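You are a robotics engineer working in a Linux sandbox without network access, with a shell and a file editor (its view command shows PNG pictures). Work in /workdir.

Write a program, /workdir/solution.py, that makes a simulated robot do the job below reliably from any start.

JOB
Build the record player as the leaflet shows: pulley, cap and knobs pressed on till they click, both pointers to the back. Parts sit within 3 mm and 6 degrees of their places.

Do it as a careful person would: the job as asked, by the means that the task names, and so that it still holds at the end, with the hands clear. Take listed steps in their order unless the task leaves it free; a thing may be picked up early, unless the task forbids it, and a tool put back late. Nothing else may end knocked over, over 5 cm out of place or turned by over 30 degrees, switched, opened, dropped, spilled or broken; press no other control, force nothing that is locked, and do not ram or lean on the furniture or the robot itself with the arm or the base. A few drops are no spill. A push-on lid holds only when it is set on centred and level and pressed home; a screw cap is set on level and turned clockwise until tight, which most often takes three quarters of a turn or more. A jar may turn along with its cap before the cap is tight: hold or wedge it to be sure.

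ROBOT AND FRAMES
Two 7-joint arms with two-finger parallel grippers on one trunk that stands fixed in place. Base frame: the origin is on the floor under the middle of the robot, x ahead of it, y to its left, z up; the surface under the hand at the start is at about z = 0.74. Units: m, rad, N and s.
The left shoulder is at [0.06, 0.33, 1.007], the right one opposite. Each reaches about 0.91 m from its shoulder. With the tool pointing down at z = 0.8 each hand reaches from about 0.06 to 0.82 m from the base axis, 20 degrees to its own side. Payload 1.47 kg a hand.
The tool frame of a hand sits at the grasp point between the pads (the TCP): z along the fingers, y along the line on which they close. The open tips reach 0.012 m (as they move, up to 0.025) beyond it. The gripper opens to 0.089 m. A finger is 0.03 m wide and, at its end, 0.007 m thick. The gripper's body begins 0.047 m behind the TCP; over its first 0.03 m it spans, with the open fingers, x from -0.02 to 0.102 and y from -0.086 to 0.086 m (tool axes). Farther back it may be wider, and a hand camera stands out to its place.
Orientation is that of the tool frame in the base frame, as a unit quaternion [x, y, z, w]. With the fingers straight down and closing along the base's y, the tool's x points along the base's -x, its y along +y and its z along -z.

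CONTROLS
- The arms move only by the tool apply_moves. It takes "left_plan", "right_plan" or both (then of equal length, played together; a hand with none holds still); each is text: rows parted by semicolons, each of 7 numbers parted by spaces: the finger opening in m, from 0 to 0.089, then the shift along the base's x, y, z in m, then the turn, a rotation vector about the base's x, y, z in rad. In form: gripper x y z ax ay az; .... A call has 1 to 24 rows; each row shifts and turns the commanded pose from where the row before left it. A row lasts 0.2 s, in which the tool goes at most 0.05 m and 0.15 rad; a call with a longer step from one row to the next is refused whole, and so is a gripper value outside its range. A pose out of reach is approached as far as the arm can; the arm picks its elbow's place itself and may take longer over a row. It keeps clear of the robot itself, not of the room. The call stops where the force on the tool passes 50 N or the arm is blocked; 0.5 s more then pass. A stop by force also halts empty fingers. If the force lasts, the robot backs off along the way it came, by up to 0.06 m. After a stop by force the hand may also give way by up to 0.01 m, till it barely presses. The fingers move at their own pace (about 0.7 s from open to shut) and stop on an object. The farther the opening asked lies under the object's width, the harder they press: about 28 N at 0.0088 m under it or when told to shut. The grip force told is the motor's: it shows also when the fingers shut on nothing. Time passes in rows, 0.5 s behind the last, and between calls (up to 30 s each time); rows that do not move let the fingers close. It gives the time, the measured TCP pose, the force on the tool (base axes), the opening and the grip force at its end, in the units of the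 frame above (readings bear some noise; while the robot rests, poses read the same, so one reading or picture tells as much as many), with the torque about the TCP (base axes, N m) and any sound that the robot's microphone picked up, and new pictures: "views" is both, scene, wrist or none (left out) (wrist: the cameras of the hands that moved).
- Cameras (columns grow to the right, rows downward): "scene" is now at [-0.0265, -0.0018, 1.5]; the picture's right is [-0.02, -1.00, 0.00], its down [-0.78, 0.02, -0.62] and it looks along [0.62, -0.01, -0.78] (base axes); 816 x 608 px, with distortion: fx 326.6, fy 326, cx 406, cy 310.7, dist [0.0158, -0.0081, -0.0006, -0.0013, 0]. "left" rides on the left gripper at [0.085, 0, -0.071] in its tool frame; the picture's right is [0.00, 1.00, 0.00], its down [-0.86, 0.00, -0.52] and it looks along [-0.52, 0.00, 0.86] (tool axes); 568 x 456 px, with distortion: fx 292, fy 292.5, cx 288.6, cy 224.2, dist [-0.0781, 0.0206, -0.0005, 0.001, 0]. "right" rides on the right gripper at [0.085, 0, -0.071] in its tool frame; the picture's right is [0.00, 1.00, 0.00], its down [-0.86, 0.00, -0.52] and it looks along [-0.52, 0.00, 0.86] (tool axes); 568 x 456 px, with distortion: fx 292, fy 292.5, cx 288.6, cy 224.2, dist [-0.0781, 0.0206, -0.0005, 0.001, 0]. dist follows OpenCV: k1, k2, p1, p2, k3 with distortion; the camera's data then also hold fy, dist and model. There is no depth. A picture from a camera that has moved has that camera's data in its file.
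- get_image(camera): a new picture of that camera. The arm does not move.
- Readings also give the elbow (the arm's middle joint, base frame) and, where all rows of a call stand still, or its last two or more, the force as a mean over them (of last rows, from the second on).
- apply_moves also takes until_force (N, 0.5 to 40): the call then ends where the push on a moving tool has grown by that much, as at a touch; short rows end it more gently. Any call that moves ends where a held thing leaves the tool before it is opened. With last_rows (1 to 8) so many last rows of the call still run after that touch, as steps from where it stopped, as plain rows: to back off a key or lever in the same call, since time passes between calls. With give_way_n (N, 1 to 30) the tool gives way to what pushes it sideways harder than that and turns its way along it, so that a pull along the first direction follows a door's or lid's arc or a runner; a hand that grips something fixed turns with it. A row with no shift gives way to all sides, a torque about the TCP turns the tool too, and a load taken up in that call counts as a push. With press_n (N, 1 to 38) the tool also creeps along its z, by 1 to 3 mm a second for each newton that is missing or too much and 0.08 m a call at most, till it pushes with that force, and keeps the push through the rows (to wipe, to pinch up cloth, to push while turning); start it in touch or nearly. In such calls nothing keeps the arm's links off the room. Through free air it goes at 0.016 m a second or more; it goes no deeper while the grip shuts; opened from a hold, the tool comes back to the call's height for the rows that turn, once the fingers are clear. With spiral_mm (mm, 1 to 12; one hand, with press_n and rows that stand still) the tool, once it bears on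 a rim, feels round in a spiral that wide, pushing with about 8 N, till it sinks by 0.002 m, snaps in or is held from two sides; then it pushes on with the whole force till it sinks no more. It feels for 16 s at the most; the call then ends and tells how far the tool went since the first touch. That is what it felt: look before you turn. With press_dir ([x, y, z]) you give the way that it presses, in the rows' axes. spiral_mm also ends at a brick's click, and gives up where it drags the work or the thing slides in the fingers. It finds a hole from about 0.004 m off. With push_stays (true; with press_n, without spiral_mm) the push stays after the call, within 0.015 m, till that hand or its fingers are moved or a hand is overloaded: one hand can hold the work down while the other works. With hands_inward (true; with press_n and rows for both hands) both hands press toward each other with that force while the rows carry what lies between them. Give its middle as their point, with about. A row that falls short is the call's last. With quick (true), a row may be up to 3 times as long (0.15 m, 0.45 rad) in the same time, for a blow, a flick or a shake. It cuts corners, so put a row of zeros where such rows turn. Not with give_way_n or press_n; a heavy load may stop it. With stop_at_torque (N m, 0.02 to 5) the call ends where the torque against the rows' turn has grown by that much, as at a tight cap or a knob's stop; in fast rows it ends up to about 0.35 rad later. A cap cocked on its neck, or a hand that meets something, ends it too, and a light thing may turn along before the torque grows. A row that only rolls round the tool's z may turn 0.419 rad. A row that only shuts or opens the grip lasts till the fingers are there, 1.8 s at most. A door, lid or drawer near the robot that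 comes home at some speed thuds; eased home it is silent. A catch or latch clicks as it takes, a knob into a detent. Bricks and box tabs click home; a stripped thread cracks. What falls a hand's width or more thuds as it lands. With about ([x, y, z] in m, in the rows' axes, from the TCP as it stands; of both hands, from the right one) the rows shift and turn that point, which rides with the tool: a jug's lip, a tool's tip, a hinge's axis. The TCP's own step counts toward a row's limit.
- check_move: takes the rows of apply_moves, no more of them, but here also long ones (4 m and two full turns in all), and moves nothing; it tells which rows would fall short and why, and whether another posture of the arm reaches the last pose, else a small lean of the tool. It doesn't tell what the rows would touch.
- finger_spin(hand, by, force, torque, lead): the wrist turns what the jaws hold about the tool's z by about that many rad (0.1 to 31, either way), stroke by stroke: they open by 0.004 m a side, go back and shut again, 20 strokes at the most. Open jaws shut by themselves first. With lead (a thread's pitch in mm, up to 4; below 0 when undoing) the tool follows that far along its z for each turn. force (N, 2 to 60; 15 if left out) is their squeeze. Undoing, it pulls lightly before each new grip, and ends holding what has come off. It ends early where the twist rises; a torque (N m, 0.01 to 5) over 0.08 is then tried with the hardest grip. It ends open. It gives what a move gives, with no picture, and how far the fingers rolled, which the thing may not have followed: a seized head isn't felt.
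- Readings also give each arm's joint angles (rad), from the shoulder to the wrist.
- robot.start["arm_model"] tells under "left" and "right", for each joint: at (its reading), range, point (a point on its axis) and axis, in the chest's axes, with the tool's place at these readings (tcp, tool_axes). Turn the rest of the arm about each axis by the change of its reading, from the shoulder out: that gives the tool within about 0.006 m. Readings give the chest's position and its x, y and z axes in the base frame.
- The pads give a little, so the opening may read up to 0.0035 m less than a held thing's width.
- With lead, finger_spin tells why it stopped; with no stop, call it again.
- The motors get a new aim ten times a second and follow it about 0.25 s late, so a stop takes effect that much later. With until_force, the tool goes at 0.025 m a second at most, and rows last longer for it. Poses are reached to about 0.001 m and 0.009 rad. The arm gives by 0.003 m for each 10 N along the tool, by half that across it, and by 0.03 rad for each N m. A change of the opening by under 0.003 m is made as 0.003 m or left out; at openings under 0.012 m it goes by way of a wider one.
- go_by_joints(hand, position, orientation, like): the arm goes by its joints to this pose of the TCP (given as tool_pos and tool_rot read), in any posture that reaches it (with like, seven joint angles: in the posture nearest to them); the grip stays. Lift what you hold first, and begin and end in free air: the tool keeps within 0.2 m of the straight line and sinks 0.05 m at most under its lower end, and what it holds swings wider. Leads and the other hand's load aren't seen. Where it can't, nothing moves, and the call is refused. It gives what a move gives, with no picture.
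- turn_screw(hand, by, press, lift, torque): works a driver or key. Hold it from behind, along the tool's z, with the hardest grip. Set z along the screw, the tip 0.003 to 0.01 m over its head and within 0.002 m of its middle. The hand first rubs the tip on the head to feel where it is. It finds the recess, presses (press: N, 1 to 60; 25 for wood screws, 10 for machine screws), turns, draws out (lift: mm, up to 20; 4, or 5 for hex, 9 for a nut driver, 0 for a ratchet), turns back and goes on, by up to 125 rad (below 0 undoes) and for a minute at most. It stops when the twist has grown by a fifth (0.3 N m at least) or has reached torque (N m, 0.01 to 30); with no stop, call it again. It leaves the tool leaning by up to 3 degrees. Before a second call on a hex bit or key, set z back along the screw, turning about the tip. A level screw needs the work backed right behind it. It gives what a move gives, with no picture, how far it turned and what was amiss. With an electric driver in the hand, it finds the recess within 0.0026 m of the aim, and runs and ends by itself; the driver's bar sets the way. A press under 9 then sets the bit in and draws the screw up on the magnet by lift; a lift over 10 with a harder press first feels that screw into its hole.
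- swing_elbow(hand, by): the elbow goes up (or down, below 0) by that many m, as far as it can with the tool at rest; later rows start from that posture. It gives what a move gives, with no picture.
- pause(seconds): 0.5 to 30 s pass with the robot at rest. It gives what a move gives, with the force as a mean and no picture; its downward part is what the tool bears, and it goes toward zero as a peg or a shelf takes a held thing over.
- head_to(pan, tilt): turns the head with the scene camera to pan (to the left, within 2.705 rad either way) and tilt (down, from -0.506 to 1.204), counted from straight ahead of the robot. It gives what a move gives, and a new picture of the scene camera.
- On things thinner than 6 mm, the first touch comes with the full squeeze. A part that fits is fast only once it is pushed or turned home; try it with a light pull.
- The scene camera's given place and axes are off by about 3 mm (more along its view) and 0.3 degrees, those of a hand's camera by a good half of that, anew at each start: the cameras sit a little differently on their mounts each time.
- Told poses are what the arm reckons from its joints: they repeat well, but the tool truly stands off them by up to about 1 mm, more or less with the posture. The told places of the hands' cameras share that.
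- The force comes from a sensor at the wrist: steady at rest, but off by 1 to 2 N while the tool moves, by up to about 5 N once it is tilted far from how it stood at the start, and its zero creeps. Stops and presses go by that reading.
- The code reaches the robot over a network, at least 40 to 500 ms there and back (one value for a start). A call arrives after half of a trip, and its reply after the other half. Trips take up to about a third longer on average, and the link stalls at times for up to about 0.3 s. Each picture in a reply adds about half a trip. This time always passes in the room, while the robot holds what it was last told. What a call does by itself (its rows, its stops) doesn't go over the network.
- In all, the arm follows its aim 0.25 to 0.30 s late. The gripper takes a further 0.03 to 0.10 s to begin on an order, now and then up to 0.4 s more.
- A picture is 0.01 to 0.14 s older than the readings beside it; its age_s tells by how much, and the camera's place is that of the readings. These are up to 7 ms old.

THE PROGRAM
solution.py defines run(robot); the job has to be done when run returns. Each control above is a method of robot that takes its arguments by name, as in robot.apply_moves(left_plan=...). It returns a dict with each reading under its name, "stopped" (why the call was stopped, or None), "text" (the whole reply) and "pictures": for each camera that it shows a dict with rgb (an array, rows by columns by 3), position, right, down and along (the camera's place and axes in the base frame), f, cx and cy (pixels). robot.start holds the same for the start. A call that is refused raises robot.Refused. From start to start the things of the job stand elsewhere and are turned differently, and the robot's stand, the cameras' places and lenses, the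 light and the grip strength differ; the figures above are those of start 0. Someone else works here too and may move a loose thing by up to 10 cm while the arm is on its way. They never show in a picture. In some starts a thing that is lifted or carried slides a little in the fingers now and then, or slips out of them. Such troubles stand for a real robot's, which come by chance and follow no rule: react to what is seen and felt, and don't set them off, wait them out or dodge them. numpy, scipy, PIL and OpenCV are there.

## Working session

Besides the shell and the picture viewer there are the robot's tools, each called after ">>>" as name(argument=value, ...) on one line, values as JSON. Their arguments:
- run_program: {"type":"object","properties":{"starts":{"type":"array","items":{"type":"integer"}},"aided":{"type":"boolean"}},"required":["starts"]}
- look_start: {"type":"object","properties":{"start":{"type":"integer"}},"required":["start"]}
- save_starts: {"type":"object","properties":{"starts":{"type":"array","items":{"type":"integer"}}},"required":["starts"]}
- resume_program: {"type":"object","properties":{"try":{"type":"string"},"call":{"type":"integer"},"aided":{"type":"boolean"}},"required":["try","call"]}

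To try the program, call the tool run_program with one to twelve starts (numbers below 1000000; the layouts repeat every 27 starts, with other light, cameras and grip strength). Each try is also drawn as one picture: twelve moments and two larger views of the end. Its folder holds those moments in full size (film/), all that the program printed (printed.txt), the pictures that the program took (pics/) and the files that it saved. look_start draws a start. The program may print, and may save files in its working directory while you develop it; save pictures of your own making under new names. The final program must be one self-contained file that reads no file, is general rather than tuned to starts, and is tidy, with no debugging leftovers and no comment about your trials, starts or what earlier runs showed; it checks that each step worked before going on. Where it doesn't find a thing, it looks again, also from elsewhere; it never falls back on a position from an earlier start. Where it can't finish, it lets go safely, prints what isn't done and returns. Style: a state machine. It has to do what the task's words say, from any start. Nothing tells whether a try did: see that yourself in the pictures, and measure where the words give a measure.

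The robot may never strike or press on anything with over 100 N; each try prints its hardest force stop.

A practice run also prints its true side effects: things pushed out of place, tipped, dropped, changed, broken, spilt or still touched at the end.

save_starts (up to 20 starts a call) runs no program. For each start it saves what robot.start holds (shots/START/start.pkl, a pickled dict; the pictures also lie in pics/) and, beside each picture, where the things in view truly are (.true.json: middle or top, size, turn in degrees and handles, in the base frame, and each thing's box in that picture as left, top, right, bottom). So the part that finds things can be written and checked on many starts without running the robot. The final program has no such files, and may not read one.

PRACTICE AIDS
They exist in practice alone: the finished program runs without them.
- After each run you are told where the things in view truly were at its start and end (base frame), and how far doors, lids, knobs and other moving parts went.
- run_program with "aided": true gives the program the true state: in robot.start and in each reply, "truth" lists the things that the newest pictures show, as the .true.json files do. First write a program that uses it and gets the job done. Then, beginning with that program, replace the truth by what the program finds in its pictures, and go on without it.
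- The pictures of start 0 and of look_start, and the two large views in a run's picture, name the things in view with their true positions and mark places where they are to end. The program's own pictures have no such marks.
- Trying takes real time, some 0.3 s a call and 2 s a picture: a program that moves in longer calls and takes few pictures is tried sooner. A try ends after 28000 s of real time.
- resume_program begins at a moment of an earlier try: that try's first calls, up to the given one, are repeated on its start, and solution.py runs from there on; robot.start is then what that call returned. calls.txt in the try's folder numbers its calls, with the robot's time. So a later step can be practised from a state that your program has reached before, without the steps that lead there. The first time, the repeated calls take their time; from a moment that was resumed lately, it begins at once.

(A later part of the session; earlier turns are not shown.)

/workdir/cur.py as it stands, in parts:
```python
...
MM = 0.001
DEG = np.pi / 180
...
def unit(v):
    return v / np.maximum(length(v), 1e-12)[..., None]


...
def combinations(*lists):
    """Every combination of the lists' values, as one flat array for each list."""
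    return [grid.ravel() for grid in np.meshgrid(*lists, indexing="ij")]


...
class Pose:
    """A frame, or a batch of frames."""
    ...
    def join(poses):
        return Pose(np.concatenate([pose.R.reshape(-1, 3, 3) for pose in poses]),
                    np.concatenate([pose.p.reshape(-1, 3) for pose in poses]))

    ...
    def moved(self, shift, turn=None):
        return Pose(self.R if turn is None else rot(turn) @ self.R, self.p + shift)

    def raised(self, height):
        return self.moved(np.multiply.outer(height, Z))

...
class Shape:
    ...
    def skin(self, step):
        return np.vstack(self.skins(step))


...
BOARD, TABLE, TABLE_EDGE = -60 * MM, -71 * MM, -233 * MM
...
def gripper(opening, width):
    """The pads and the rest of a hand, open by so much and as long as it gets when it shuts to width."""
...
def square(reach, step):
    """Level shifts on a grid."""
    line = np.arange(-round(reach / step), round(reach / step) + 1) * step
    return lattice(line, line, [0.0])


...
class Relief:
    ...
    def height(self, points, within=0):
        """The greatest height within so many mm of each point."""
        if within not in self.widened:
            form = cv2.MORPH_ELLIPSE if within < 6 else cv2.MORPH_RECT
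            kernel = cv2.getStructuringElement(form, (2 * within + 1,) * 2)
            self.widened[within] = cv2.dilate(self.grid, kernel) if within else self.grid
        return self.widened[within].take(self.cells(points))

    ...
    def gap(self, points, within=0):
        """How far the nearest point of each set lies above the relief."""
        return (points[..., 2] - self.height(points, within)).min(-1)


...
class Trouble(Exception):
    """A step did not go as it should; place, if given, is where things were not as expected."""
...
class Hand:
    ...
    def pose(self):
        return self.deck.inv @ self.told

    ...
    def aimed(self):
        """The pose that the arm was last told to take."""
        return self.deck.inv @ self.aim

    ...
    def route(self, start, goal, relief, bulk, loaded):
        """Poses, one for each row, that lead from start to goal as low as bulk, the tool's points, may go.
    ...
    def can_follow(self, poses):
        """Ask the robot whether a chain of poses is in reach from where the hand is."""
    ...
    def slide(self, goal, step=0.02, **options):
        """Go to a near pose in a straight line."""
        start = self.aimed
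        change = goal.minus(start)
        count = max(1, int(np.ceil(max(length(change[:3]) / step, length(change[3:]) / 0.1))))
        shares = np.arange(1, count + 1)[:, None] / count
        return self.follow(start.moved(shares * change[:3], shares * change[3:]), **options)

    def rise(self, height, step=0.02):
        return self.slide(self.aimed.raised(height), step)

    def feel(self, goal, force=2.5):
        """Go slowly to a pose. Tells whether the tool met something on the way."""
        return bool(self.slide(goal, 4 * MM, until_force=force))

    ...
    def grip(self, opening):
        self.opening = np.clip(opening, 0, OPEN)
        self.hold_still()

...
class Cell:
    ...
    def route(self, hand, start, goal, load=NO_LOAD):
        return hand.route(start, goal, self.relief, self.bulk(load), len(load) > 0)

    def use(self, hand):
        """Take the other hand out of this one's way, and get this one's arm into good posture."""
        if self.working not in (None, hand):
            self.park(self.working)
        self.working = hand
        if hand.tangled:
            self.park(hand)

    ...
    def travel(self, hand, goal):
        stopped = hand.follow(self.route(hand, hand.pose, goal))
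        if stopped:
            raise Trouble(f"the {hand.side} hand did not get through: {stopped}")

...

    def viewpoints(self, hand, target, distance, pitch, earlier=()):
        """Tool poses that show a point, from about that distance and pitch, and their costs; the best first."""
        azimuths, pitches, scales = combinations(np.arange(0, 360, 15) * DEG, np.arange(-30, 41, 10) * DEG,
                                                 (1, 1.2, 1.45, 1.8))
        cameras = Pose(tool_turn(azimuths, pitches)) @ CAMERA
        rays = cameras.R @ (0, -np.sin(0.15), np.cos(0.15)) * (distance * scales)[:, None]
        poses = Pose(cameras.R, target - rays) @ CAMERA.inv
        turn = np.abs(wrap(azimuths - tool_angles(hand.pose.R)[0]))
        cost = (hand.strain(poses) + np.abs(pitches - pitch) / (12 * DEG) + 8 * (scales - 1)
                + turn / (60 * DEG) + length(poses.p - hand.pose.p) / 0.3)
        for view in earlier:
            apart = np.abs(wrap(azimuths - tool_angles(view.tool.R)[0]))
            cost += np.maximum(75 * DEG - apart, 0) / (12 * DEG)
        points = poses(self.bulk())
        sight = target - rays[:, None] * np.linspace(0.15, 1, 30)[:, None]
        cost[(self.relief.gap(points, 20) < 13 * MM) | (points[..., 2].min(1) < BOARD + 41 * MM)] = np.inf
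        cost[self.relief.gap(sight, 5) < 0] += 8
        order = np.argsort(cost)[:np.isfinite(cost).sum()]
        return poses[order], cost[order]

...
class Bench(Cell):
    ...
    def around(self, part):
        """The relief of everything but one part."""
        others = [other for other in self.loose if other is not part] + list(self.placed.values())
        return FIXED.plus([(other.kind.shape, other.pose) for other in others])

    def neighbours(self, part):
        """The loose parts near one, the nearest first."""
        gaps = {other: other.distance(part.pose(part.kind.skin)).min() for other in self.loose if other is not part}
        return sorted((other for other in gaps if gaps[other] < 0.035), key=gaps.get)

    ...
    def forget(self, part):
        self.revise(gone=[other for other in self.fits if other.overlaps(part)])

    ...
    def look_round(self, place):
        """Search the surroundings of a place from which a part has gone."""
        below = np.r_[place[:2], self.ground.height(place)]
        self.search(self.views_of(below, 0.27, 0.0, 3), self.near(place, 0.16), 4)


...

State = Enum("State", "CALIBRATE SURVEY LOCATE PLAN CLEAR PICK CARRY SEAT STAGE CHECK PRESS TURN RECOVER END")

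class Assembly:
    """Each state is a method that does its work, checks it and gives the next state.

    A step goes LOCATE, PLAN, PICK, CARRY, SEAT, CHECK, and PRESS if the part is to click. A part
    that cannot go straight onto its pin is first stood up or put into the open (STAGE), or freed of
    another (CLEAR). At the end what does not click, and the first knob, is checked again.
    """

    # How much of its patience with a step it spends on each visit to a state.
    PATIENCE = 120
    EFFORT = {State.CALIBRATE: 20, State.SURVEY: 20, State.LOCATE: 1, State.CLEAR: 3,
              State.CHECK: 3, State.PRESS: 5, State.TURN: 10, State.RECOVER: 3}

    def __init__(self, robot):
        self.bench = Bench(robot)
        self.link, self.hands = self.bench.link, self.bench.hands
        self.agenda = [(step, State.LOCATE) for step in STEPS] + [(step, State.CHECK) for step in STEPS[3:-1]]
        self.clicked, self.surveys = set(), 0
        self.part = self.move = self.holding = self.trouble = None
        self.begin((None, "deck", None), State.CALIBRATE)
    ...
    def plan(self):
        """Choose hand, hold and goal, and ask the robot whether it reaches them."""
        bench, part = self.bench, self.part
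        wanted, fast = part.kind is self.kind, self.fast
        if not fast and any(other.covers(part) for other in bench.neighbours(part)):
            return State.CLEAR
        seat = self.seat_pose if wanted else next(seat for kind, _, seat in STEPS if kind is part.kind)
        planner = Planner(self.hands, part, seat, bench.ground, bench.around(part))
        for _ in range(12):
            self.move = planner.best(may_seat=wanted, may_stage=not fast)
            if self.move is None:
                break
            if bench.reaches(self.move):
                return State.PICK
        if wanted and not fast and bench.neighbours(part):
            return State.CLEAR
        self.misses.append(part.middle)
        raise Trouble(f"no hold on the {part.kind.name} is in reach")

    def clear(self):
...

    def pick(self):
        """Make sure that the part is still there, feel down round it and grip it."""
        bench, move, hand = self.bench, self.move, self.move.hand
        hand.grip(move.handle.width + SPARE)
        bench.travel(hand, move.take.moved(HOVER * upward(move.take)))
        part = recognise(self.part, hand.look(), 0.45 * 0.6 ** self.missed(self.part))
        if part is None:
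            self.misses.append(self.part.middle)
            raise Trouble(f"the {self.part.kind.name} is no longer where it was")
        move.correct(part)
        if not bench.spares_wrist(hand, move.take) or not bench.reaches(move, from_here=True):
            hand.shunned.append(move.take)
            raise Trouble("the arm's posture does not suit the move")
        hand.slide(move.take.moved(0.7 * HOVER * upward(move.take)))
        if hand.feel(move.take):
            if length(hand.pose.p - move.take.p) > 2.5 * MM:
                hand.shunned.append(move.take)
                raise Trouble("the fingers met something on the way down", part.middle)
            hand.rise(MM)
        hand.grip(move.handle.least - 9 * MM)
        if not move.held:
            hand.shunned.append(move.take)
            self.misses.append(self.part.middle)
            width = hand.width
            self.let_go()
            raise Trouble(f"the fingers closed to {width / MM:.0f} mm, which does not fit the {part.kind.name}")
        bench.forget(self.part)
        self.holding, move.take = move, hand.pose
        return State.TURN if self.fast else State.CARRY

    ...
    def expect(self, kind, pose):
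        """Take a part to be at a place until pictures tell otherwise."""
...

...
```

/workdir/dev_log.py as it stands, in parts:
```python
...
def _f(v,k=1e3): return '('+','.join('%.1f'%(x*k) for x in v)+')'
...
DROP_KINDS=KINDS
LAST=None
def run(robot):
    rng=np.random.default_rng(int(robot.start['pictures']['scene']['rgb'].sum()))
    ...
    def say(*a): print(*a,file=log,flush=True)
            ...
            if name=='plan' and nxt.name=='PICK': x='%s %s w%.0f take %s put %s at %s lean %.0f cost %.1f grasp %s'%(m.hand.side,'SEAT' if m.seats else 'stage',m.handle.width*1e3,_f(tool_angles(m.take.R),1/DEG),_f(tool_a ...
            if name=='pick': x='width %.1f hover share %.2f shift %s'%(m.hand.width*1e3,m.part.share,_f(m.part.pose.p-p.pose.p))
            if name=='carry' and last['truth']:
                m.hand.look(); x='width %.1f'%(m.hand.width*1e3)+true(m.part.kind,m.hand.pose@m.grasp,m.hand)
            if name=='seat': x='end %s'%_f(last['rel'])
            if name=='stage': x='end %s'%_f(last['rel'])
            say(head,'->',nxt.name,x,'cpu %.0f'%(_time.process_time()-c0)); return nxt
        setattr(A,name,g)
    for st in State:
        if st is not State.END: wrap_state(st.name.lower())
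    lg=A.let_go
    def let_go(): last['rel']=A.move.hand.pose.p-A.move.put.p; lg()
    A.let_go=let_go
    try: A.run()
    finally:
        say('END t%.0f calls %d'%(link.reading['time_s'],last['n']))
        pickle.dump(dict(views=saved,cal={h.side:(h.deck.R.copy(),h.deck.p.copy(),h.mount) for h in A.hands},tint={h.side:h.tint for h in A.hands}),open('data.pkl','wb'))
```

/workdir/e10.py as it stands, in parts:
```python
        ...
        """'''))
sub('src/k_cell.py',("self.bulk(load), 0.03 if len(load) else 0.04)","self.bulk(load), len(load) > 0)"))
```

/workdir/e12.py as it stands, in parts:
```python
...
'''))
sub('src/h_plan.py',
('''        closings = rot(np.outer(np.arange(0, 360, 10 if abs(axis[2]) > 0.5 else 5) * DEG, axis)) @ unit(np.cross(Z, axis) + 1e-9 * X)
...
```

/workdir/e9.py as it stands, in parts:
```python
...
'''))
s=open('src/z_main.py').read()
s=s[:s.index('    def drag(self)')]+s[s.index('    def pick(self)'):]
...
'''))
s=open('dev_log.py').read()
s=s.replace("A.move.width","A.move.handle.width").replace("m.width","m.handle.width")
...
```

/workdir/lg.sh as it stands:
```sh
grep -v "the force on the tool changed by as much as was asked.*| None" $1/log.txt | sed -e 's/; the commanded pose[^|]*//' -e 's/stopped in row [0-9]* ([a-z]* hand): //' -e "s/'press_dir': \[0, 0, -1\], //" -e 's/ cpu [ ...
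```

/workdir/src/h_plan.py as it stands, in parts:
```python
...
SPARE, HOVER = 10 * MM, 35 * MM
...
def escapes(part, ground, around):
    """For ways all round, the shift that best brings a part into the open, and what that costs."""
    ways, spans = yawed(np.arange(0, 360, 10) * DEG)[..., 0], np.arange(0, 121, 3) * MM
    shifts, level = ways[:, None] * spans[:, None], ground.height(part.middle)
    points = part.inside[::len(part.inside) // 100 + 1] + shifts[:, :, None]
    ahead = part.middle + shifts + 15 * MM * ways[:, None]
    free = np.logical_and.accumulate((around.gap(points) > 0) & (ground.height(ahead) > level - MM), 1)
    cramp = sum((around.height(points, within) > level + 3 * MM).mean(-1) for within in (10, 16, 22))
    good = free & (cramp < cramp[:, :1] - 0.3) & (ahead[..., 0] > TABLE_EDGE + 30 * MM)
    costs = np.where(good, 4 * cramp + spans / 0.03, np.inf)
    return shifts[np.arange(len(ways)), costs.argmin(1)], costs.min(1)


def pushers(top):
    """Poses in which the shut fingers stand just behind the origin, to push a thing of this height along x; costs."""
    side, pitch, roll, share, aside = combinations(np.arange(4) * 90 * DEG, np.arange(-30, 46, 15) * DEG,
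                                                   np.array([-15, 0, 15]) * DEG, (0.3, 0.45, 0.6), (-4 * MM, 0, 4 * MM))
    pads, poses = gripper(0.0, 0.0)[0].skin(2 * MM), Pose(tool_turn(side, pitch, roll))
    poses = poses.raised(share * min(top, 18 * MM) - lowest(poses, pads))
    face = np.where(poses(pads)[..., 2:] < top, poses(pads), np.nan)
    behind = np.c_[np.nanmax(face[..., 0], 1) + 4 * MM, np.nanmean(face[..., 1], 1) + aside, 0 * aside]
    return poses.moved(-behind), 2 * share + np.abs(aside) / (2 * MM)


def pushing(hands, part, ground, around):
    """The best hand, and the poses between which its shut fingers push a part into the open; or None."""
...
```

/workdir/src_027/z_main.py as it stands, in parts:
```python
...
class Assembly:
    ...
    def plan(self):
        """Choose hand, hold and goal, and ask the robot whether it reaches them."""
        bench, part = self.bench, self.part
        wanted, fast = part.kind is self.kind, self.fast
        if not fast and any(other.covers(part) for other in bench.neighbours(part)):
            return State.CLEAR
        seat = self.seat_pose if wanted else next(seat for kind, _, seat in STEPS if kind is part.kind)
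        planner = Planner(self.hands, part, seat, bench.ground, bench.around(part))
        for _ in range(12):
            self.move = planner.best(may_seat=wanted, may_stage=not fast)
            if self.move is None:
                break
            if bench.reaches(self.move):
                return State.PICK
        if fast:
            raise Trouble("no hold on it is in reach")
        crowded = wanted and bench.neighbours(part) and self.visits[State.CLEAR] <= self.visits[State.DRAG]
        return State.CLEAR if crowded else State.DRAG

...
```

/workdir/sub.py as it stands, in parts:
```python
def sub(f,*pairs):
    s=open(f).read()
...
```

```bash
cd /workdir && python - <<'E'
from sub import sub
sub('src/h_plan.py',
('''    side, pitch, roll, share, aside = combinations(np.arange(4) * 90 * DEG, np.arange(-30, 46, 15) * DEG,
                                                   np.array([-15, 0, 15]) * DEG, (0.3, 0.45, 0.6), (-4 * MM, 0, 4 * MM))
''','''    leans, asides = np.arange(-30, 31, 15) * DEG, np.array([-4, 0, 4]) * MM
    side, pitch, roll, share, aside = combinations(np.arange(4) * 90 * DEG, leans, leans, (0.3, 0.45, 0.6), asides)
'''))
sub('src/z_main.py',
('"CALIBRATE SURVEY LOCATE PLAN CLEAR PICK CARRY SEAT STAGE CHECK PRESS TURN RECOVER END"','"CALIBRATE SURVEY LOCATE PLAN CLEAR NUDGE PICK CARRY SEAT STAGE CHECK PRESS TURN RECOVER END"'),
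('''    that cannot go straight onto its pin is first stood up or put into the open (STAGE), or freed of
    another (CLEAR). At the end what does not click, and the first knob, is checked again.
''','''    that cannot go straight onto its pin is first stood up or put into the open (STAGE), freed of
    another (CLEAR) or pushed out of a corner (NUDGE). At the end what does not click, and the first
    knob, is checked again.
'''),
('''State.LOCATE: 1, State.CLEAR: 3,
''','''State.LOCATE: 1, State.CLEAR: 3, State.NUDGE: 3,
'''),
('''        if wanted and not fast and bench.neighbours(part):
            return State.CLEAR
        self.misses.append(part.middle)
        raise Trouble(f"no hold on the {part.kind.name} is in reach")
''','''        if fast:
            raise Trouble("no hand gets to turn it")
        return State.CLEAR if wanted and bench.neighbours(part) else State.NUDGE
'''),
('''    def pick(self):''','''    def nudge(self):
        """Push a part that offers no hold into the open, with the side of the shut fingers."""
        bench, part = self.bench, self.part
        push = None if part.pinned else pushing(self.hands, part, bench.ground, bench.around(part))
        if push is None:
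            self.misses.append(part.middle)
            raise Trouble(f"no hold on the {part.kind.name} is in reach")
        shift = bench.push(*push)
        bench.forget(part)
        self.expect(part.kind, part.pose.moved(shift))
        return State.LOCATE

    def pick(self):'''))
sub('src/k_cell.py',
('''    def viewpoints(''','''    def push(self, hand, start, end):
        """Feel down with shut fingers to one pose and along to another. Gives how far they went along."""
        self.use(hand)
        hand.shunned.append(start)
        if not hand.can_follow(Pose.join([self.route(hand, hand.pose, start.raised(HOVER)), start, end])):
            raise Trouble(f"the {hand.side} hand does not reach for a push")
        hand.grip(0.0)
        self.travel(hand, start.raised(HOVER))
        if hand.feel(start):
            raise Trouble("the fingers met something on the way down", start.p)
        hand.feel(end, 5)
        shift = hand.pose.p - start.p
        hand.slide(hand.pose.moved(-2 * MM * unit(shift)))
        hand.rise(HOVER)
        return shift

    def viewpoints('''))
E
cat src/*.py > cur.py; awk 'length>120' cur.py; python t56.py | sed 's/ways \[[^]]*\]//' | head -7; (timeout 500 python t55.py 3 150 2 > mc1.txt 2>&1 &  timeout 500 python t55.py 2 130 5 > mc2.txt 2>&1; wait); cat mc1.txt mc2.txt
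```

```text
cap (-16.6, 50.6) gap 0 hold False  ('left', '(30,0,-0)', '(-32,-19,0)') True
cap (6, 69) gap 0 hold False  ('left', '(30,0,-0)', '(35,20,0)') True
cap (-3, 61) gap 0 hold False  ('left', '(20,0,-0)', '(46,17,0)') True
cap (-8, 54) gap 0 hold True  ('left', '(30,0,-0)', '(-37,-22,0)') True
counterweight (102, -118) gap -33 hold True  ('right', '(10,15,30)', '(-93,-16,0)') True
counterweight (91, -81) gap 0 hold True  None None
counterweight (43, -86) gap -44 hold False  None None
  cap (6,70) tilt 0 ('left', '(40,30,15)', '(-47,-39,0)') True 0.5s
  cap (6,68) tilt 180 ('left', '(30,0,-0)', '(37,21,0)') True 0.6s
  cap (4,65) tilt 0 ('left', '(20,0,-0)', '(40,15,0)') True 0.7s
  cap (-17,49) tilt 0 ('right', '(30,0,-0)', '(-29,-17,0)') True 0.7s
  cap (2,71) tilt 180 None False 0.5s
cap 150 no hold 5 saved 4
  counterweight (102,-118) tilt 0 ('right', '(10,30,30)', '(-90,-16,0)') True 0.5s
  counterweight (91,-81) tilt 0 None False 0.3s
  counterweight (88,-119) tilt 0 None False 0.4s
  counterweight (97,-123) tilt 0 ('right', '(10,30,30)', '(-75,-13,0)') True 0.4s
  counterweight (95,-80) tilt 0 None False 0.4s
  counterweight (45,-115) tilt 0 None False 0.4s
  counterweight (101,-120) tilt 0 ('right', '(10,30,30)', '(-84,-15,0)') True 0.4s
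counterweight 130 no hold 7 saved 3
```

```bash
cd /workdir && python - <<'E'
from sub import sub
sub('src/h_plan.py',
('''    ahead = part.middle + shifts + 15 * MM * ways[:, None]
    free = np.logical_and.accumulate((around.gap(points) > 0) & (ground.height(ahead) > level - MM), 1)
''','''    feet = part.middle + shifts[:, :, None] + square(9 * MM, 9 * MM)
    free = np.logical_and.accumulate(around.gap(points) > 0, 1)
    borne = ((ground.height(feet) > level - MM) & (feet[..., 0] > TABLE_EDGE + 20 * MM)).all(-1)
'''),
('''    good = free & (cramp < cramp[:, :1] - 0.3) & (ahead[..., 0] > TABLE_EDGE + 30 * MM)
    costs = np.where(good, 4 * cramp + spans / 0.03, np.inf)
''','''    costs = np.where(free & borne & (cramp < cramp[:, :1] - 0.3), 4 * cramp + spans / 0.03, np.inf)
'''))
sub('dev_log.py',
('''    for st in State:
''','''    seat0=A.seat; cornered=set()
    def seat():
        spots={'cap':[(-16.6,50.6),(6,68),(-3,61),(10,63),(-19,48)],'counterweight':[(99,-121),(91,-81),(95,-121)]}.get(A.name)
        if not CORNER or not spots or A.name in cornered: return seat0()
        cornered.add(A.name); m=A.move; h=m.hand; xy=np.array(spots[rng.integers(len(spots))])*MM
        d=np.r_[xy-A.seat_pose.p[:2],-A.seat_pose.p[2]]; pads=gripper(m.handle.width+0.005,m.handle.width)[0].skin(2*MM)
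        for z in np.arange(1,60)*MM:
            g=m.put.moved(d).raised(z)
            if A.bench.relief.gap(g(pads),1)>MM: break
        h.slide(h.aimed.moved(d*(1,1,0))); h.feel(g); h.grip(m.handle.width+0.004); A.holding=None; h.rise(0.06); say('      dev corner',_f(xy),'from %.0f'%(z*1e3))
        last['rel']=np.zeros(3); A.bench.fallen.add(A.kind); A.expect(A.kind,A.seat_pose.moved(d)); A.bench.look_round(A.seat_pose.p+d); return State.LOCATE
    A.seat=seat
    for st in State:
'''),('LAST=None','LAST=None\nCORNER=1'))
E
cat src/*.py > cur.py; awk 'length>120' cur.py; python t56.py | sed 's/ways \[[^]]*\]//' | head -7; cat src/*.py dev_log.py > solution.py
```

```text
cap (-16.6, 50.6) gap 0 hold False  ('left', '(30,0,-0)', '(-32,-19,0)') True
cap (6, 69) gap 0 hold False  ('left', '(30,0,-0)', '(35,20,0)') True
cap (-3, 61) gap 0 hold False  ('left', '(20,0,-0)', '(46,17,0)') True
cap (-8, 54) gap 0 hold True  ('left', '(30,0,-0)', '(-37,-22,0)') True
counterweight (102, -118) gap -33 hold True  ('right', '(10,15,30)', '(-78,-14,0)') True
counterweight (91, -81) gap 0 hold True  None None
counterweight (43, -86) gap -44 hold False  None None
```

>>> run_program(starts=[218,227,228,229,230,231], aided=true)

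```text
start 218: the program ran to its end; ended at 1250 s after 737 calls; force stops 0; side effects: none; picture: runs/037_start218/film.png
truly, at the start (base frame, m): idler wheel middle [0.772, -0.148, 0.755], turned 116.0 degrees; platter middle [0.77, 0.317, 0.77], turned 93.0 degrees; pickup arm middle [0.678, -0.307, 0.754], turned -171.0 degrees; counterweight middle [0.747, -0.298, 0.758], turned 83.0 degrees; motor pulley middle [0.456, -0.072, 0.746], turned 40.0 degrees; idler cap middle [0.66, -0.174, 0.756], turned 179.0 degrees; pointer knob middle [0.496, 0.083, 0.76], turned 134.0 degrees; pointer knob middle [0.458, 0.176, 0.751], turned -96.0 degrees; record player plinth middle [0.677, 0.075, 0.804], turned -90.0 degrees
truly, at the end (base frame, m): platter middle [0.682, 0.111, 0.838], turned 73.0 degrees; pickup arm middle [0.683, -0.029, 0.847], turned -90.0 degrees; counterweight middle [0.771, -0.043, 0.818], turned 178.0 degrees; pointer knob middle [0.496, 0.083, 0.76], turned 134.0 degrees; pointer knob middle [0.458, 0.176, 0.751], turned -96.0 degrees
cap: carrying failed: stopped in row 9 (right hand): the held thing left the tool; the commanded pose is now the measured one
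counterweight: carrying failed: stopped in row 9 (right hand): the held thing left the tool; the commanded pose is now the measured one
counterweight: no hold on the counterweight is in reach
counterweight: no hold on the counterweight is in reach
counterweight: no hold on the counterweight is in reach
counterweight: no hold on the counterweight is in reach
counterweight: no hold on the counterweight is in reach
Not done: counterweight, volume knob, speed knob

start 227: the program ran to its end; ended at 1184 s after 694 calls; force stops 0; side effects: none; picture: runs/037_start227/film.png
truly, at the start (base frame, m): idler wheel middle [0.679, -0.325, 0.744], turned 5.0 degrees; platter middle [0.781, 0.434, 0.77], turned 143.0 degrees; pickup arm middle [0.751, -0.221, 0.757], turned 0.0 degrees; counterweight middle [0.585, -0.103, 0.758], turned -173.0 degrees; motor pulley middle [0.505, -0.054, 0.746], turned -106.0 degrees; idler cap middle [0.536, 0.195, 0.756], turned -143.0 degrees; pointer knob middle [0.513, 0.425, 0.749], turned -48.0 degrees; pointer knob middle [0.601, 0.454, 0.76], turned 140.0 degrees
truly, at the end (base frame, m): platter middle [0.732, 0.161, 0.838], turned 124.0 degrees; pickup arm middle [0.733, 0.021, 0.847], turned -90.0 degrees; counterweight middle [0.818, 0.044, 0.818], turned -173.0 degrees; pointer knob middle [0.513, 0.425, 0.749], turned -48.0 degrees; pointer knob middle [0.601, 0.454, 0.76], turned 140.0 degrees
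pulley: carrying failed: stopped in row 19 (left hand): the held thing left the tool; the commanded pose is now the measured one
counterweight: no hold on the counterweight is in reach
counterweight: no hold on the counterweight is in reach
counterweight: no hold on the counterweight is in reach
counterweight: no hold on the counterweight is in reach
counterweight: no hold on the counterweight is in reach
counterweight: no hold on the counterweight is in reach
counterweight: no hold on the counterweight is in reach
counterweight: no hold on the counterweight is in reach
counterweight: no hold on the counterweight is in reach
Not done: counterweight, volume knob, speed knob

start 228: the program ran to its end; ended at 851 s after 612 calls; force stops 0; side effects: none; picture: runs/037_start228/film.png
truly, at the start (base frame, m): idler wheel middle [0.514, -0.081, 0.755], turned -96.0 degrees; platter middle [0.555, 0.491, 0.77], turned -149.0 degrees; pickup arm middle [0.412, -0.199, 0.761], turned -178.0 degrees; counterweight middle [0.368, -0.14, 0.758], turned 3.0 degrees; motor pulley middle [0.392, -0.013, 0.757], turned -118.0 degrees; idler cap middle [0.322, 0.118, 0.747], turned -94.0 degrees; pointer knob middle [0.549, 0.303, 0.76], turned -40.0 degrees; pointer knob middle [0.485, 0.333, 0.76], turned -27.0 degrees; record player plinth middle [0.527, 0.125, 0.804], turned -90.0 degrees; grey job board middle [0.497, 0.125, 0.759], turned -90.0 degrees
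truly, at the end (base frame, m): platter middle [0.532, 0.16, 0.838], turned 169.0 degrees; pickup arm middle [0.533, 0.021, 0.847], turned -90.0 degrees; counterweight middle [0.622, 0.025, 0.852], turned 94.0 degrees; pointer knob middle [0.441, 0.241, 0.823], turned -91.0 degrees; pointer knob middle [0.441, 0.073, 0.823], turned -89.0 degrees; valve carton middle [0.562, -0.808, 0.752], turned -10.0 degrees; brown mailer left inner wall middle [0.447, -0.906, 0.741], turned to -0.0 degrees (shut 90.0, open 0.0)
truly, parts that move: brown mailer left inner wall turns from 90 (shut) to 0 (open) degrees: -0 at the start, -0 to -0 on the way, -0 at the end
platter: carrying failed: stopped in row 3 (left hand): the held thing left the tool; the commanded pose is now the measured one
volume knob: carrying failed: stopped in row 3 (left hand): the held thing left the tool; the commanded pose is now the measured one
The record player is built.

start 229: the program ran to its end; ended at 1463 s after 756 calls; force stops 0; side effects: none; picture: runs/037_start229/film.png
truly, at the start (base frame, m): idler wheel middle [0.768, -0.016, 0.755], turned -68.0 degrees; platter middle [0.684, 0.521, 0.77], turned -89.0 degrees; pickup arm middle [0.619, -0.155, 0.761], turned 100.0 degrees; counterweight middle [0.542, -0.017, 0.758], turned -102.0 degrees; motor pulley middle [0.658, -0.034, 0.757], turned -102.0 degrees; idler cap middle [0.622, -0.075, 0.756], turned 149.0 degrees; pointer knob middle [0.496, 0.34, 0.76], turned 93.0 degrees; pointer knob middle [0.499, 0.231, 0.76], turned -110.0 degrees; record player plinth middle [0.677, 0.175, 0.804], turned -90.0 degrees; grey job board middle [0.647, 0.175, 0.759], turned -90.0 degrees
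truly, at the end (base frame, m): platter middle [0.682, 0.21, 0.838], turned -119.0 degrees; pickup arm middle [0.683, 0.07, 0.847], turned -89.0 degrees; counterweight middle [0.768, 0.094, 0.818], turned -139.0 degrees; pointer knob middle [0.496, 0.34, 0.76], turned 93.0 degrees; pointer knob middle [0.499, 0.231, 0.76], turned -110.0 degrees; brown mailer left inner wall middle [0.597, -0.856, 0.741], turned to -0.0 degrees (shut 90.0, open 0.0)
truly, parts that move: brown mailer left inner wall turns from 90 (shut) to 0 (open) degrees: -0 at the start, -0 to -0 on the way, -0 at the end
cap: the fingers met something on the way down
counterweight: no hold on the counterweight is in reach
counterweight: no hold on the counterweight is in reach
counterweight: no hold on the counterweight is in reach
counterweight: no hold on the counterweight is in reach
counterweight: no hold on the counterweight is in reach
counterweight: no hold on the counterweight is in reach
counterweight: no hold on the counterweight is in reach
counterweight: no hold on the counterweight is in reach
counterweight: no hold on the counterweight is in reach
Not done: counterweight, volume knob, speed knob

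start 230: the program ran to its end; ended at 741 s after 507 calls; force stops 0; side effects: none; picture: runs/037_start230/film.png
truly, at the start (base frame, m): idler wheel middle [0.427, 0.004, 0.755], turned -167.0 degrees; platter middle [0.478, 0.52, 0.77], turned 51.0 degrees; pickup arm middle [0.468, -0.166, 0.757], turned -70.0 degrees; counterweight middle [0.216, 0.146, 0.753], turned -36.0 degrees; motor pulley middle [0.488, 0.057, 0.757], turned 70.0 degrees; idler cap middle [0.231, 0.256, 0.756], turned -47.0 degrees; pointer knob middle [0.267, 0.207, 0.76], turned -19.0 degrees; pointer knob middle [0.269, 0.31, 0.76], turned -161.0 degrees; record player plinth middle [0.427, 0.225, 0.804], turned -90.0 degrees; grey job board middle [0.397, 0.225, 0.759], turned -90.0 degrees
truly, at the end (base frame, m): platter middle [0.432, 0.26, 0.838], turned 21.0 degrees; pickup arm middle [0.433, 0.121, 0.847], turned -90.0 degrees; counterweight middle [0.522, 0.125, 0.852], turned 169.0 degrees; pointer knob middle [0.341, 0.173, 0.823], turned -91.0 degrees; pointer knob middle [0.341, 0.341, 0.823], turned -90.0 degrees; valve carton middle [0.462, -0.708, 0.752], turned -10.0 degrees; brown mailer left inner wall middle [0.347, -0.807, 0.741], turned to -0.0 degrees (shut 90.0, open 0.0); brown mailer left wall top middle [0.347, -0.838, 0.741], turned to -0.0 degrees (shut 90.0, open 0.0); brown mailer left back ear middle [0.426, -0.88, 0.741], turned to 0.0 degrees (shut 90.0, open 0.0); brown mailer left outer wall middle [0.347, -0.87, 0.741], turned to -0.0 degrees (shut 90.0, open 0.0); brown mailer left lid wing middle [0.507, -0.89, 0.741], turned to 0.0 degrees (shut 90.0, open 0.0); brown mailer left front ear middle [0.268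, -0.88, 0.741], turned to -0.0 degrees (shut 90.0, open 0.0)
truly, parts that move: brown mailer left inner wall turns from 90 (shut) to 0 (open) degrees: -0 at the start, -0 to -0 on the way, -0 at the end; brown mailer left wall top turns from 90 (shut) to 0 (open) degrees: -0 at the start, -0 to -0 on the way, -0 at the end; brown mailer left back ear turns from 90 (shut) to 0 (open) degrees: 0 at the start, 0 to 0 on the way, 0 at the end; brown mailer left outer wall turns from 90 (shut) to 0 (open) degrees: -0 at the start, -0 to -0 on the way, -0 at the end; brown mailer left lid wing turns from 90 (shut) to 0 (open) degrees: 0 at the start, 0 to 0 on the way, 0 at the end; brown mailer left front ear turns from 90 (shut) to 0 (open) degrees: -0 at the start, -0 to -0 on the way, -0 at the end
The record player is built.

start 231: the program ran to its end; ended at 895 s after 498 calls; force stops 0; side effects: none; picture: runs/037_start231/film.png
truly, at the start (base frame, m): idler wheel middle [0.499, -0.355, 0.744], turned 150.0 degrees; platter middle [0.629, 0.448, 0.77], turned -78.0 degrees; pickup arm middle [0.628, -0.332, 0.757], turned 36.0 degrees; counterweight middle [0.382, -0.072, 0.758], turned 74.0 degrees; motor pulley middle [0.428, -0.216, 0.757], turned 149.0 degrees; idler cap middle [0.614, -0.214, 0.756], turned 110.0 degrees; pointer knob middle [0.394, 0.114, 0.76], turned 179.0 degrees; pointer knob middle [0.403, 0.373, 0.76], turned 19.0 degrees; record player plinth middle [0.577, 0.075, 0.804], turned -90.0 degrees; grey job board middle [0.547, 0.075, 0.759], turned -90.0 degrees
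truly, at the end (base frame, m): platter middle [0.582, 0.111, 0.838], turned -108.0 degrees; pickup arm middle [0.583, -0.029, 0.847], turned -90.0 degrees; counterweight middle [0.672, -0.025, 0.852], turned -115.0 degrees; pointer knob middle [0.491, 0.191, 0.823], turned -91.0 degrees; pointer knob middle [0.491, 0.023, 0.823], turned -91.0 degrees; valve carton middle [0.612, -0.858, 0.752], turned -10.0 degrees
cap: the fingers met something on the way down
The record player is built.
```

```bash
cd /workdir && for s in 218 227 228 229 230 231; do echo == $s; bash lg.sh runs/037_start$s 175 | grep -v "check:" | grep -A5 "dev corner" | grep -v "SEAT \|RECOVER\|^--" | cut -c1-175; done
```

```text
== 218
      dev corner (-19.0,48.0) from 15
#256 t423 LOCATE cap -> PLAN at (-16.9,48.1,0.0) tilt 0.0 yaw -126.6 merit 48 share 0.68 true-off (0.6,-1.0,-0.0) tilt 0 yaw -73.0
#262 t442 PLAN cap -> NUDGE 
#262 t442 NUDGE cap -> LOCATE 
#269 t459 LOCATE cap -> PLAN at (-33.6,33.8,0.0) tilt 0.0 yaw -158.2 merit 53 share 0.72 true-off (0.3,-0.7,-0.0) tilt 0 yaw -75.0
      dev corner (95.0,-121.0) from 38
#428 t677 LOCATE counterweight -> PLAN at (93.7,-118.6,-0.0) tilt 0.0 yaw -84.9 merit 58 share 0.68 true-off (-0.0,-0.2,-0.4) tilt 0 yaw 178.0
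#435 t695 PLAN counterweight -> NUDGE 
#435 t695 NUDGE counterweight TROUBLE no hold on the counterweight is in reach
== 227
      dev corner (-19.0,48.0) from 15
#228 t359 LOCATE cap -> PLAN at (-19.5,47.9,0.0) tilt 0.0 yaw 52.1 merit 51 share 0.70 true-off (-0.7,-0.6,0.4) tilt 0 yaw -129.0
#234 t379 PLAN cap -> NUDGE 
#234 t379 NUDGE cap -> LOCATE 
#241 t392 LOCATE cap -> PLAN at (-35.6,34.6,0.0) tilt 0.0 yaw 40.6 merit 50 share 0.69 true-off (-0.7,-0.3,0.4) tilt 0 yaw -129.0
      dev corner (91.0,-81.0) from 44
#374 t585 LOCATE counterweight -> PLAN at (91.3,-80.8,-0.0) tilt 0.0 yaw 160.6 merit 60 share 0.69 true-off (-1.8,-1.2,-0.4) tilt 0 yaw -173.0
#381 t599 PLAN counterweight -> NUDGE 
#381 t599 NUDGE counterweight TROUBLE no hold on the counterweight is in reach
== 228
      dev corner (-3.0,61.0) from 15
#271 t387 LOCATE cap -> PLAN at (-4.0,60.8,-0.0) tilt 0.0 yaw -6.3 merit 50 share 0.69 true-off (0.0,0.2,0.5) tilt 0 yaw 37.0
#279 t406 PICK cap -> CARRY width 13.9 hover share 0.63 shift (0.0,0.1,0.0)
      dev corner (99.0,-121.0) from 44
#417 t592 LOCATE counterweight -> PLAN at (96.7,-123.3,-0.0) tilt 0.0 yaw 49.7 merit 70 share 0.76 true-off (0.1,0.2,-0.2) tilt 0 yaw 44.0
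#425 t602 PICK counterweight -> CARRY width 21.9 hover share 0.75 shift (-0.1,-0.1,-0.0)
== 229
      dev corner (6.0,68.0) from 15
#206 t399 LOCATE cap -> PLAN at (5.6,68.6,0.0) tilt 0.0 yaw -121.8 merit 56 share 0.74 true-off (-0.6,-0.8,0.3) tilt 0 yaw 179.0 cpu 7
#212 t417 PLAN cap -> CLEAR 
#212 t417 CLEAR cap -> LOCATE at (5.6,68.6,0.0) tilt 0.0 yaw -121.8 merit 56 share 0.74 true-off (-0.6,-0.8,0.3) tilt 0 yaw 179.0 cpu 5
#218 t430 LOCATE cap -> PLAN at (5.2,68.4,-0.0) tilt 0.0 yaw -50.0 merit 51 share 0.70 true-off (-0.2,-0.6,0.3) tilt 0 yaw 179.0
      dev corner (91.0,-81.0) from 39
#389 t750 LOCATE counterweight -> PLAN at (91.2,-81.5,-0.0) tilt 0.0 yaw -170.4 merit 56 share 0.66 true-off (-0.4,0.2,-0.5) tilt 0 yaw -139.0
#396 t769 PLAN counterweight -> NUDGE 
#396 t769 NUDGE counterweight TROUBLE no hold on the counterweight is in reach
== 230
      dev corner (-19.0,48.0) from 11
#206 t323 LOCATE cap -> PLAN at (-18.7,48.5,0.0) tilt 0.0 yaw -126.8 merit 54 share 0.72 true-off (-0.8,-0.0,0.3) tilt 0 yaw -117.0 cpu 5
#215 t349 PLAN cap -> CLEAR 
#215 t349 CLEAR cap -> PLAN at (-18.8,48.4,0.0) tilt 0.0 yaw -117.5 merit 48 share 0.68 true-off (-0.7,0.1,0.3) tilt 0 yaw -117.0
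#221 t359 PLAN cap -> NUDGE 
      dev corner (95.0,-121.0) from 33
#362 t545 LOCATE counterweight -> PLAN at (95.1,-120.8,-0.0) tilt 0.0 yaw 120.5 merit 50 share 0.63 true-off (0.3,-0.3,-0.5) tilt 0 yaw 109.0
#372 t563 PICK counterweight -> CARRY width 22.0 hover share 0.78 shift (-0.1,-0.3,-0.1)
== 231
      dev corner (-19.0,48.0) from 15
#180 t334 LOCATE cap -> PLAN at (-18.7,48.7,-0.0) tilt 0.0 yaw 80.7 merit 59 share 0.76 true-off (0.7,-0.2,0.5) tilt 0 yaw 150.0
#186 t353 PLAN cap -> NUDGE 
#186 t353 NUDGE cap TROUBLE the fingers met something on the way down
      dev corner (91.0,-81.0) from 46
#332 t616 LOCATE counterweight -> PLAN at (87.7,-80.0,-0.0) tilt 0.0 yaw -108.0 merit 63 share 0.71 true-off (0.7,-0.1,-0.3) tilt 0 yaw -64.0
#340 t632 PICK counterweight -> CARRY width 20.9 hover share 0.67 shift (0.1,0.2,-0.1)
```

```bash
cd /workdir && for s in 229 230 231; do echo == $s; bash lg.sh runs/037_start$s 210 | grep -v "check:" | sed -n '/dev corner/,/LOCATE platter/p' | head -32 | sed '/LOCATE platter/q' | cut -c1-200; done; grep -A3 nudge runs/037_start231/joints.txt | head -12 | cut -c1-90; bash lg.sh runs/037_start229 400 | grep SURVEY | cut -c1-330 | head -3
```

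```text
== 229
      dev corner (6.0,68.0) from 15
#193 t380 SEAT cap -> LOCATE end (0.0,0.0,0.0) cpu 11
#206 t399 LOCATE cap -> PLAN at (5.6,68.6,0.0) tilt 0.0 yaw -121.8 merit 56 share 0.74 true-off (-0.6,-0.8,0.3) tilt 0 yaw 179.0 cpu 7
#212 t417 PLAN cap -> CLEAR 
#212 t417 CLEAR cap -> LOCATE at (5.6,68.6,0.0) tilt 0.0 yaw -121.8 merit 56 share 0.74 true-off (-0.6,-0.8,0.3) tilt 0 yaw 179.0 cpu 5
#218 t430 LOCATE cap -> PLAN at (5.2,68.4,-0.0) tilt 0.0 yaw -50.0 merit 51 share 0.70 true-off (-0.2,-0.6,0.3) tilt 0 yaw 179.0
#224 t442 PLAN cap -> NUDGE 
#224 t442 NUDGE cap TROUBLE the fingers met something on the way down
#228 t454 RECOVER cap -> LOCATE  cpu 11
#239 t472 LOCATE cap -> PLAN at (5.5,68.4,-0.0) tilt 0.0 yaw -71.8 merit 55 share 0.73 true-off (-0.5,-0.6,0.3) tilt 0 yaw 179.0
#245 t489 PLAN cap -> CLEAR 
#245 t489 CLEAR cap -> LOCATE at (5.5,68.4,-0.0) tilt 0.0 yaw -71.8 merit 55 share 0.73 true-off (-0.5,-0.6,0.3) tilt 0 yaw 179.0 cpu 5
#251 t500 LOCATE cap -> PLAN at (5.3,68.3,0.0) tilt 0.0 yaw -22.5 merit 51 share 0.70 true-off (-0.3,-0.5,0.3) tilt 0 yaw 179.0
#257 t511 PLAN cap -> NUDGE 
#257 t511 NUDGE cap -> LOCATE 
#264 t529 LOCATE cap -> PLAN at (-36.5,32.6,0.0) tilt 0.0 yaw 172.6 merit 55 share 0.73 true-off (0.5,0.2,0.3) tilt 0 yaw -174.0 cpu 6
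#270 t536 PLAN cap -> PICK left SEAT w14 take (-61.2,0.0,0.0) put (-71.2,0.0,0.0) at (-24.0,84.7,15.2) lean 0 cost 4.1 grasp (-2.0,-0.0,-1.9)
#272 t536 PICK cap -> CARRY width 14.0 hover share 0.66 shift (0.3,-0.0,-0.1)
#280 t553 CARRY cap -> SEAT width 14.0 true-off (0.0,-0.7,-0.4) tilt 0 yaw 176.0
      #285 {'press_n': 8, 'give_way_n': 1} | None | snap
#283 t556 SEAT cap -> CHECK end (0.1,0.3,0.1)
#289 t567 CHECK cap -> LOCATE at (-24.0,84.7,15.2) tilt 0.0 yaw 0.0 merit 22 share 0.00 true-off (0.0,-0.9,35.1) tilt 0 yaw 176.0
#289 t567 LOCATE platter -> PLAN at (6.8,346.8,-60.0) tilt 0.0 yaw 51.5 merit 899 share 0.81 true-off (0.5,-1.0,0.2) tilt 0 yaw -89.0
== 230
      dev corner (-19.0,48.0) from 11
#192 t302 SEAT cap -> LOCATE end (0.0,0.0,0.0) cpu 12
#206 t323 LOCATE cap -> PLAN at (-18.7,48.5,0.0) tilt 0.0 yaw -126.8 merit 54 share 0.72 true-off (-0.8,-0.0,0.3) tilt 0 yaw -117.0 cpu 5
#215 t349 PLAN cap -> CLEAR 
#215 t349 CLEAR cap -> PLAN at (-18.8,48.4,0.0) tilt 0.0 yaw -117.5 merit 48 share 0.68 true-off (-0.7,0.1,0.3) tilt 0 yaw -117.0
#221 t359 PLAN cap -> NUDGE 
#221 t359 NUDGE cap -> LOCATE 
#228 t374 LOCATE cap -> PLAN at (-43.0,35.3,0.0) tilt 0.0 yaw -109.7 merit 55 share 0.73 true-off (-0.5,0.2,0.3) tilt 0 yaw -116.0 cpu 6
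#234 t379 PLAN cap -> PICK left SEAT w14 take (-71.7,-0.0,0.0) put (-11.7,-0.0,0.0) at (-24.0,84.7,15.2) lean 0 cost 4.0 grasp (0.0,-0.0,-1.9)
#236 t379 PICK cap -> CARRY width 13.9 hover share 0.67 shift (0.1,-0.1,-0.1)
#244 t392 CARRY cap -> SEAT width 13.9 true-off (-0.3,-0.8,-0.4) tilt 1 yaw -56.0
#247 t396 SEAT cap -> CHECK end (0.2,-0.1,1.4)
#250 t401 CHECK cap -> PRESS at (-24.1,84.6,15.6) tilt 1.3 yaw 0.0 merit 47 share 0.67 true-off (-0.4,0.0,0.7) tilt 0 yaw -57.0
      #261 {'press_n': 26, 'press_dir': [0, 0, -1]} | None | snap
#256 t406 PRESS cap -> CHECK 
#262 t416 CHECK cap -> LOCATE at (-24.0,84.7,15.2) tilt 0.0 yaw 0.0 merit 22 share 0.00 true-off (-0.5,-0.2,1.1) tilt 0 yaw -57.0
#262 t416 LOCATE platter -> PLAN at (50.4,295.5,-60.0) tilt 0.0 yaw -143.0 merit 854 share 0.77 true-off (0.2,-1.0,0.3) tilt 0 yaw 51.0
== 231
      dev corner (-19.0,48.0) from 15
#166 t309 SEAT cap -> LOCATE end (0.0,0.0,0.0) cpu 12
#180 t334 LOCATE cap -> PLAN at (-18.7,48.7,-0.0) tilt 0.0 yaw 80.7 merit 59 share 0.76 true-off (0.7,-0.2,0.5) tilt 0 yaw 150.0
#186 t353 PLAN cap -> NUDGE 
#186 t353 NUDGE cap TROUBLE the fingers met something on the way down
#192 t374 RECOVER cap -> LOCATE  cpu 11
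#202 t386 LOCATE cap -> PLAN at (-18.0,49.3,0.0) tilt 0.0 yaw -81.6 merit 54 share 0.72 true-off (-0.4,-0.9,0.4) tilt 0 yaw 150.0 cpu 5
#208 t404 PLAN cap -> NUDGE 
#208 t404 NUDGE cap -> LOCATE 
#215 t423 LOCATE cap -> PLAN at (-44.5,34.1,0.0) tilt 0.0 yaw 144.3 merit 56 share 0.74 true-off (-0.9,-0.6,0.4) tilt 0 yaw 154.0 cpu 5
#221 t430 PLAN cap -> PICK left SEAT w14 take (-75.6,0.0,0.0) put (-75.6,-0.0,0.0) at (-24.0,84.7,15.2) lean 0 cost 3.9 grasp (0.0,-0.0,-1.9)
#223 t430 PICK cap -> CARRY width 13.9 hover share 0.68 shift (-0.2,-0.2,-0.1)
#231 t445 CARRY cap -> SEAT width 13.9 true-off (-1.3,-0.5,0.5) tilt 1 yaw 155.0
      #236 {'press_n': 8, 'give_way_n': 1} | None | snap
#234 t449 SEAT cap -> CHECK end (0.0,0.2,0.1)
#240 t460 CHECK cap -> LOCATE at (-24.0,84.7,15.2) tilt 0.0 yaw 0.0 merit 22 share 0.00 true-off (-0.3,-1.3,35.2) tilt 1 yaw 155.0
#240 t460 LOCATE platter -> PLAN at (51.8,373.6,-60.0) tilt 0.0 yaw -166.3 merit 789 share 0.73 true-off (0.5,-1.4,0.4) tilt 0 yaw -78.0
#188 nudge right (-154.4,-736.5,288.9) (0.4,0.0,0.2) q [-0.13, 0.06, -0.64, 1.61, 0.04, 1.
#190 nudge left (-156.2,585.5,288.5) (0.1,-0.1,-0.2) q [-0.53, 0.05, -0.22, 1.61, 0.01, 1.
#191 nudge left (3.4,63.0,64.1) (30.2,0.1,-0.0) q [0.1, 0.39, 0.29, 1.82, -0.13, 0.95, 0.9
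#192 nudge left (3.0,63.3,30.4) (30.2,0.1,-0.0) q [0.11, 0.44, 0.27, 1.86, -0.15, 0.87, 0.
#193 recover left (3.0,63.1,65.3) (30.1,0.0,-0.0) q [0.1, 0.39, 0.28, 1.82, -0.13, 0.95, 0
#195 recover left (20.1,70.6,179.1) (29.7,0.0,-0.0) q [0.09, 0.33, 0.28, 1.56, -0.09, 1.26
#198 recover left (17.0,48.8,178.4) (-45.1,-0.0,0.1) q [0.0, 0.37, 0.44, 1.54, -0.16, 1.27
--
#210 nudge left (-32.3,63.9,67.3) (-45.1,-10.0,-0.1) q [0.05, 0.41, 0.41, 1.77, -0.24, 1.1
#211 nudge left (4.8,62.4,65.5) (-150.0,0.2,-0.1) q [-0.26, 0.48, 0.72, 1.8, -0.37, 1.0, -
#212 nudge left (4.2,62.4,30.1) (-149.9,-0.1,0.1) q [-0.24, 0.53, 0.68, 1.84, -0.41, 0.92,
#213 nudge left (-26.0,45.6,29.8) (-149.9,-0.2,0.2) q [-0.24, 0.46, 0.71, 1.94, -0.39, 0.8
#0 t0 CALIBRATE deck -> SURVEY 
#40 t86 SURVEY pulley -> LOCATE pla:790(7.2,346.2) pic:209(-115.4,-345.8) idl:89(91.4,-191.4) kno:85(-180.6,165.0) kno:83(-177.9,55.8) cou:69(-134.8,-192.1) cap:48(-54.4,-250.3) pul:22(-18.4,-209.5) cpu 30
#488 t962 LOCATE counterweight -> SURVEY 
```

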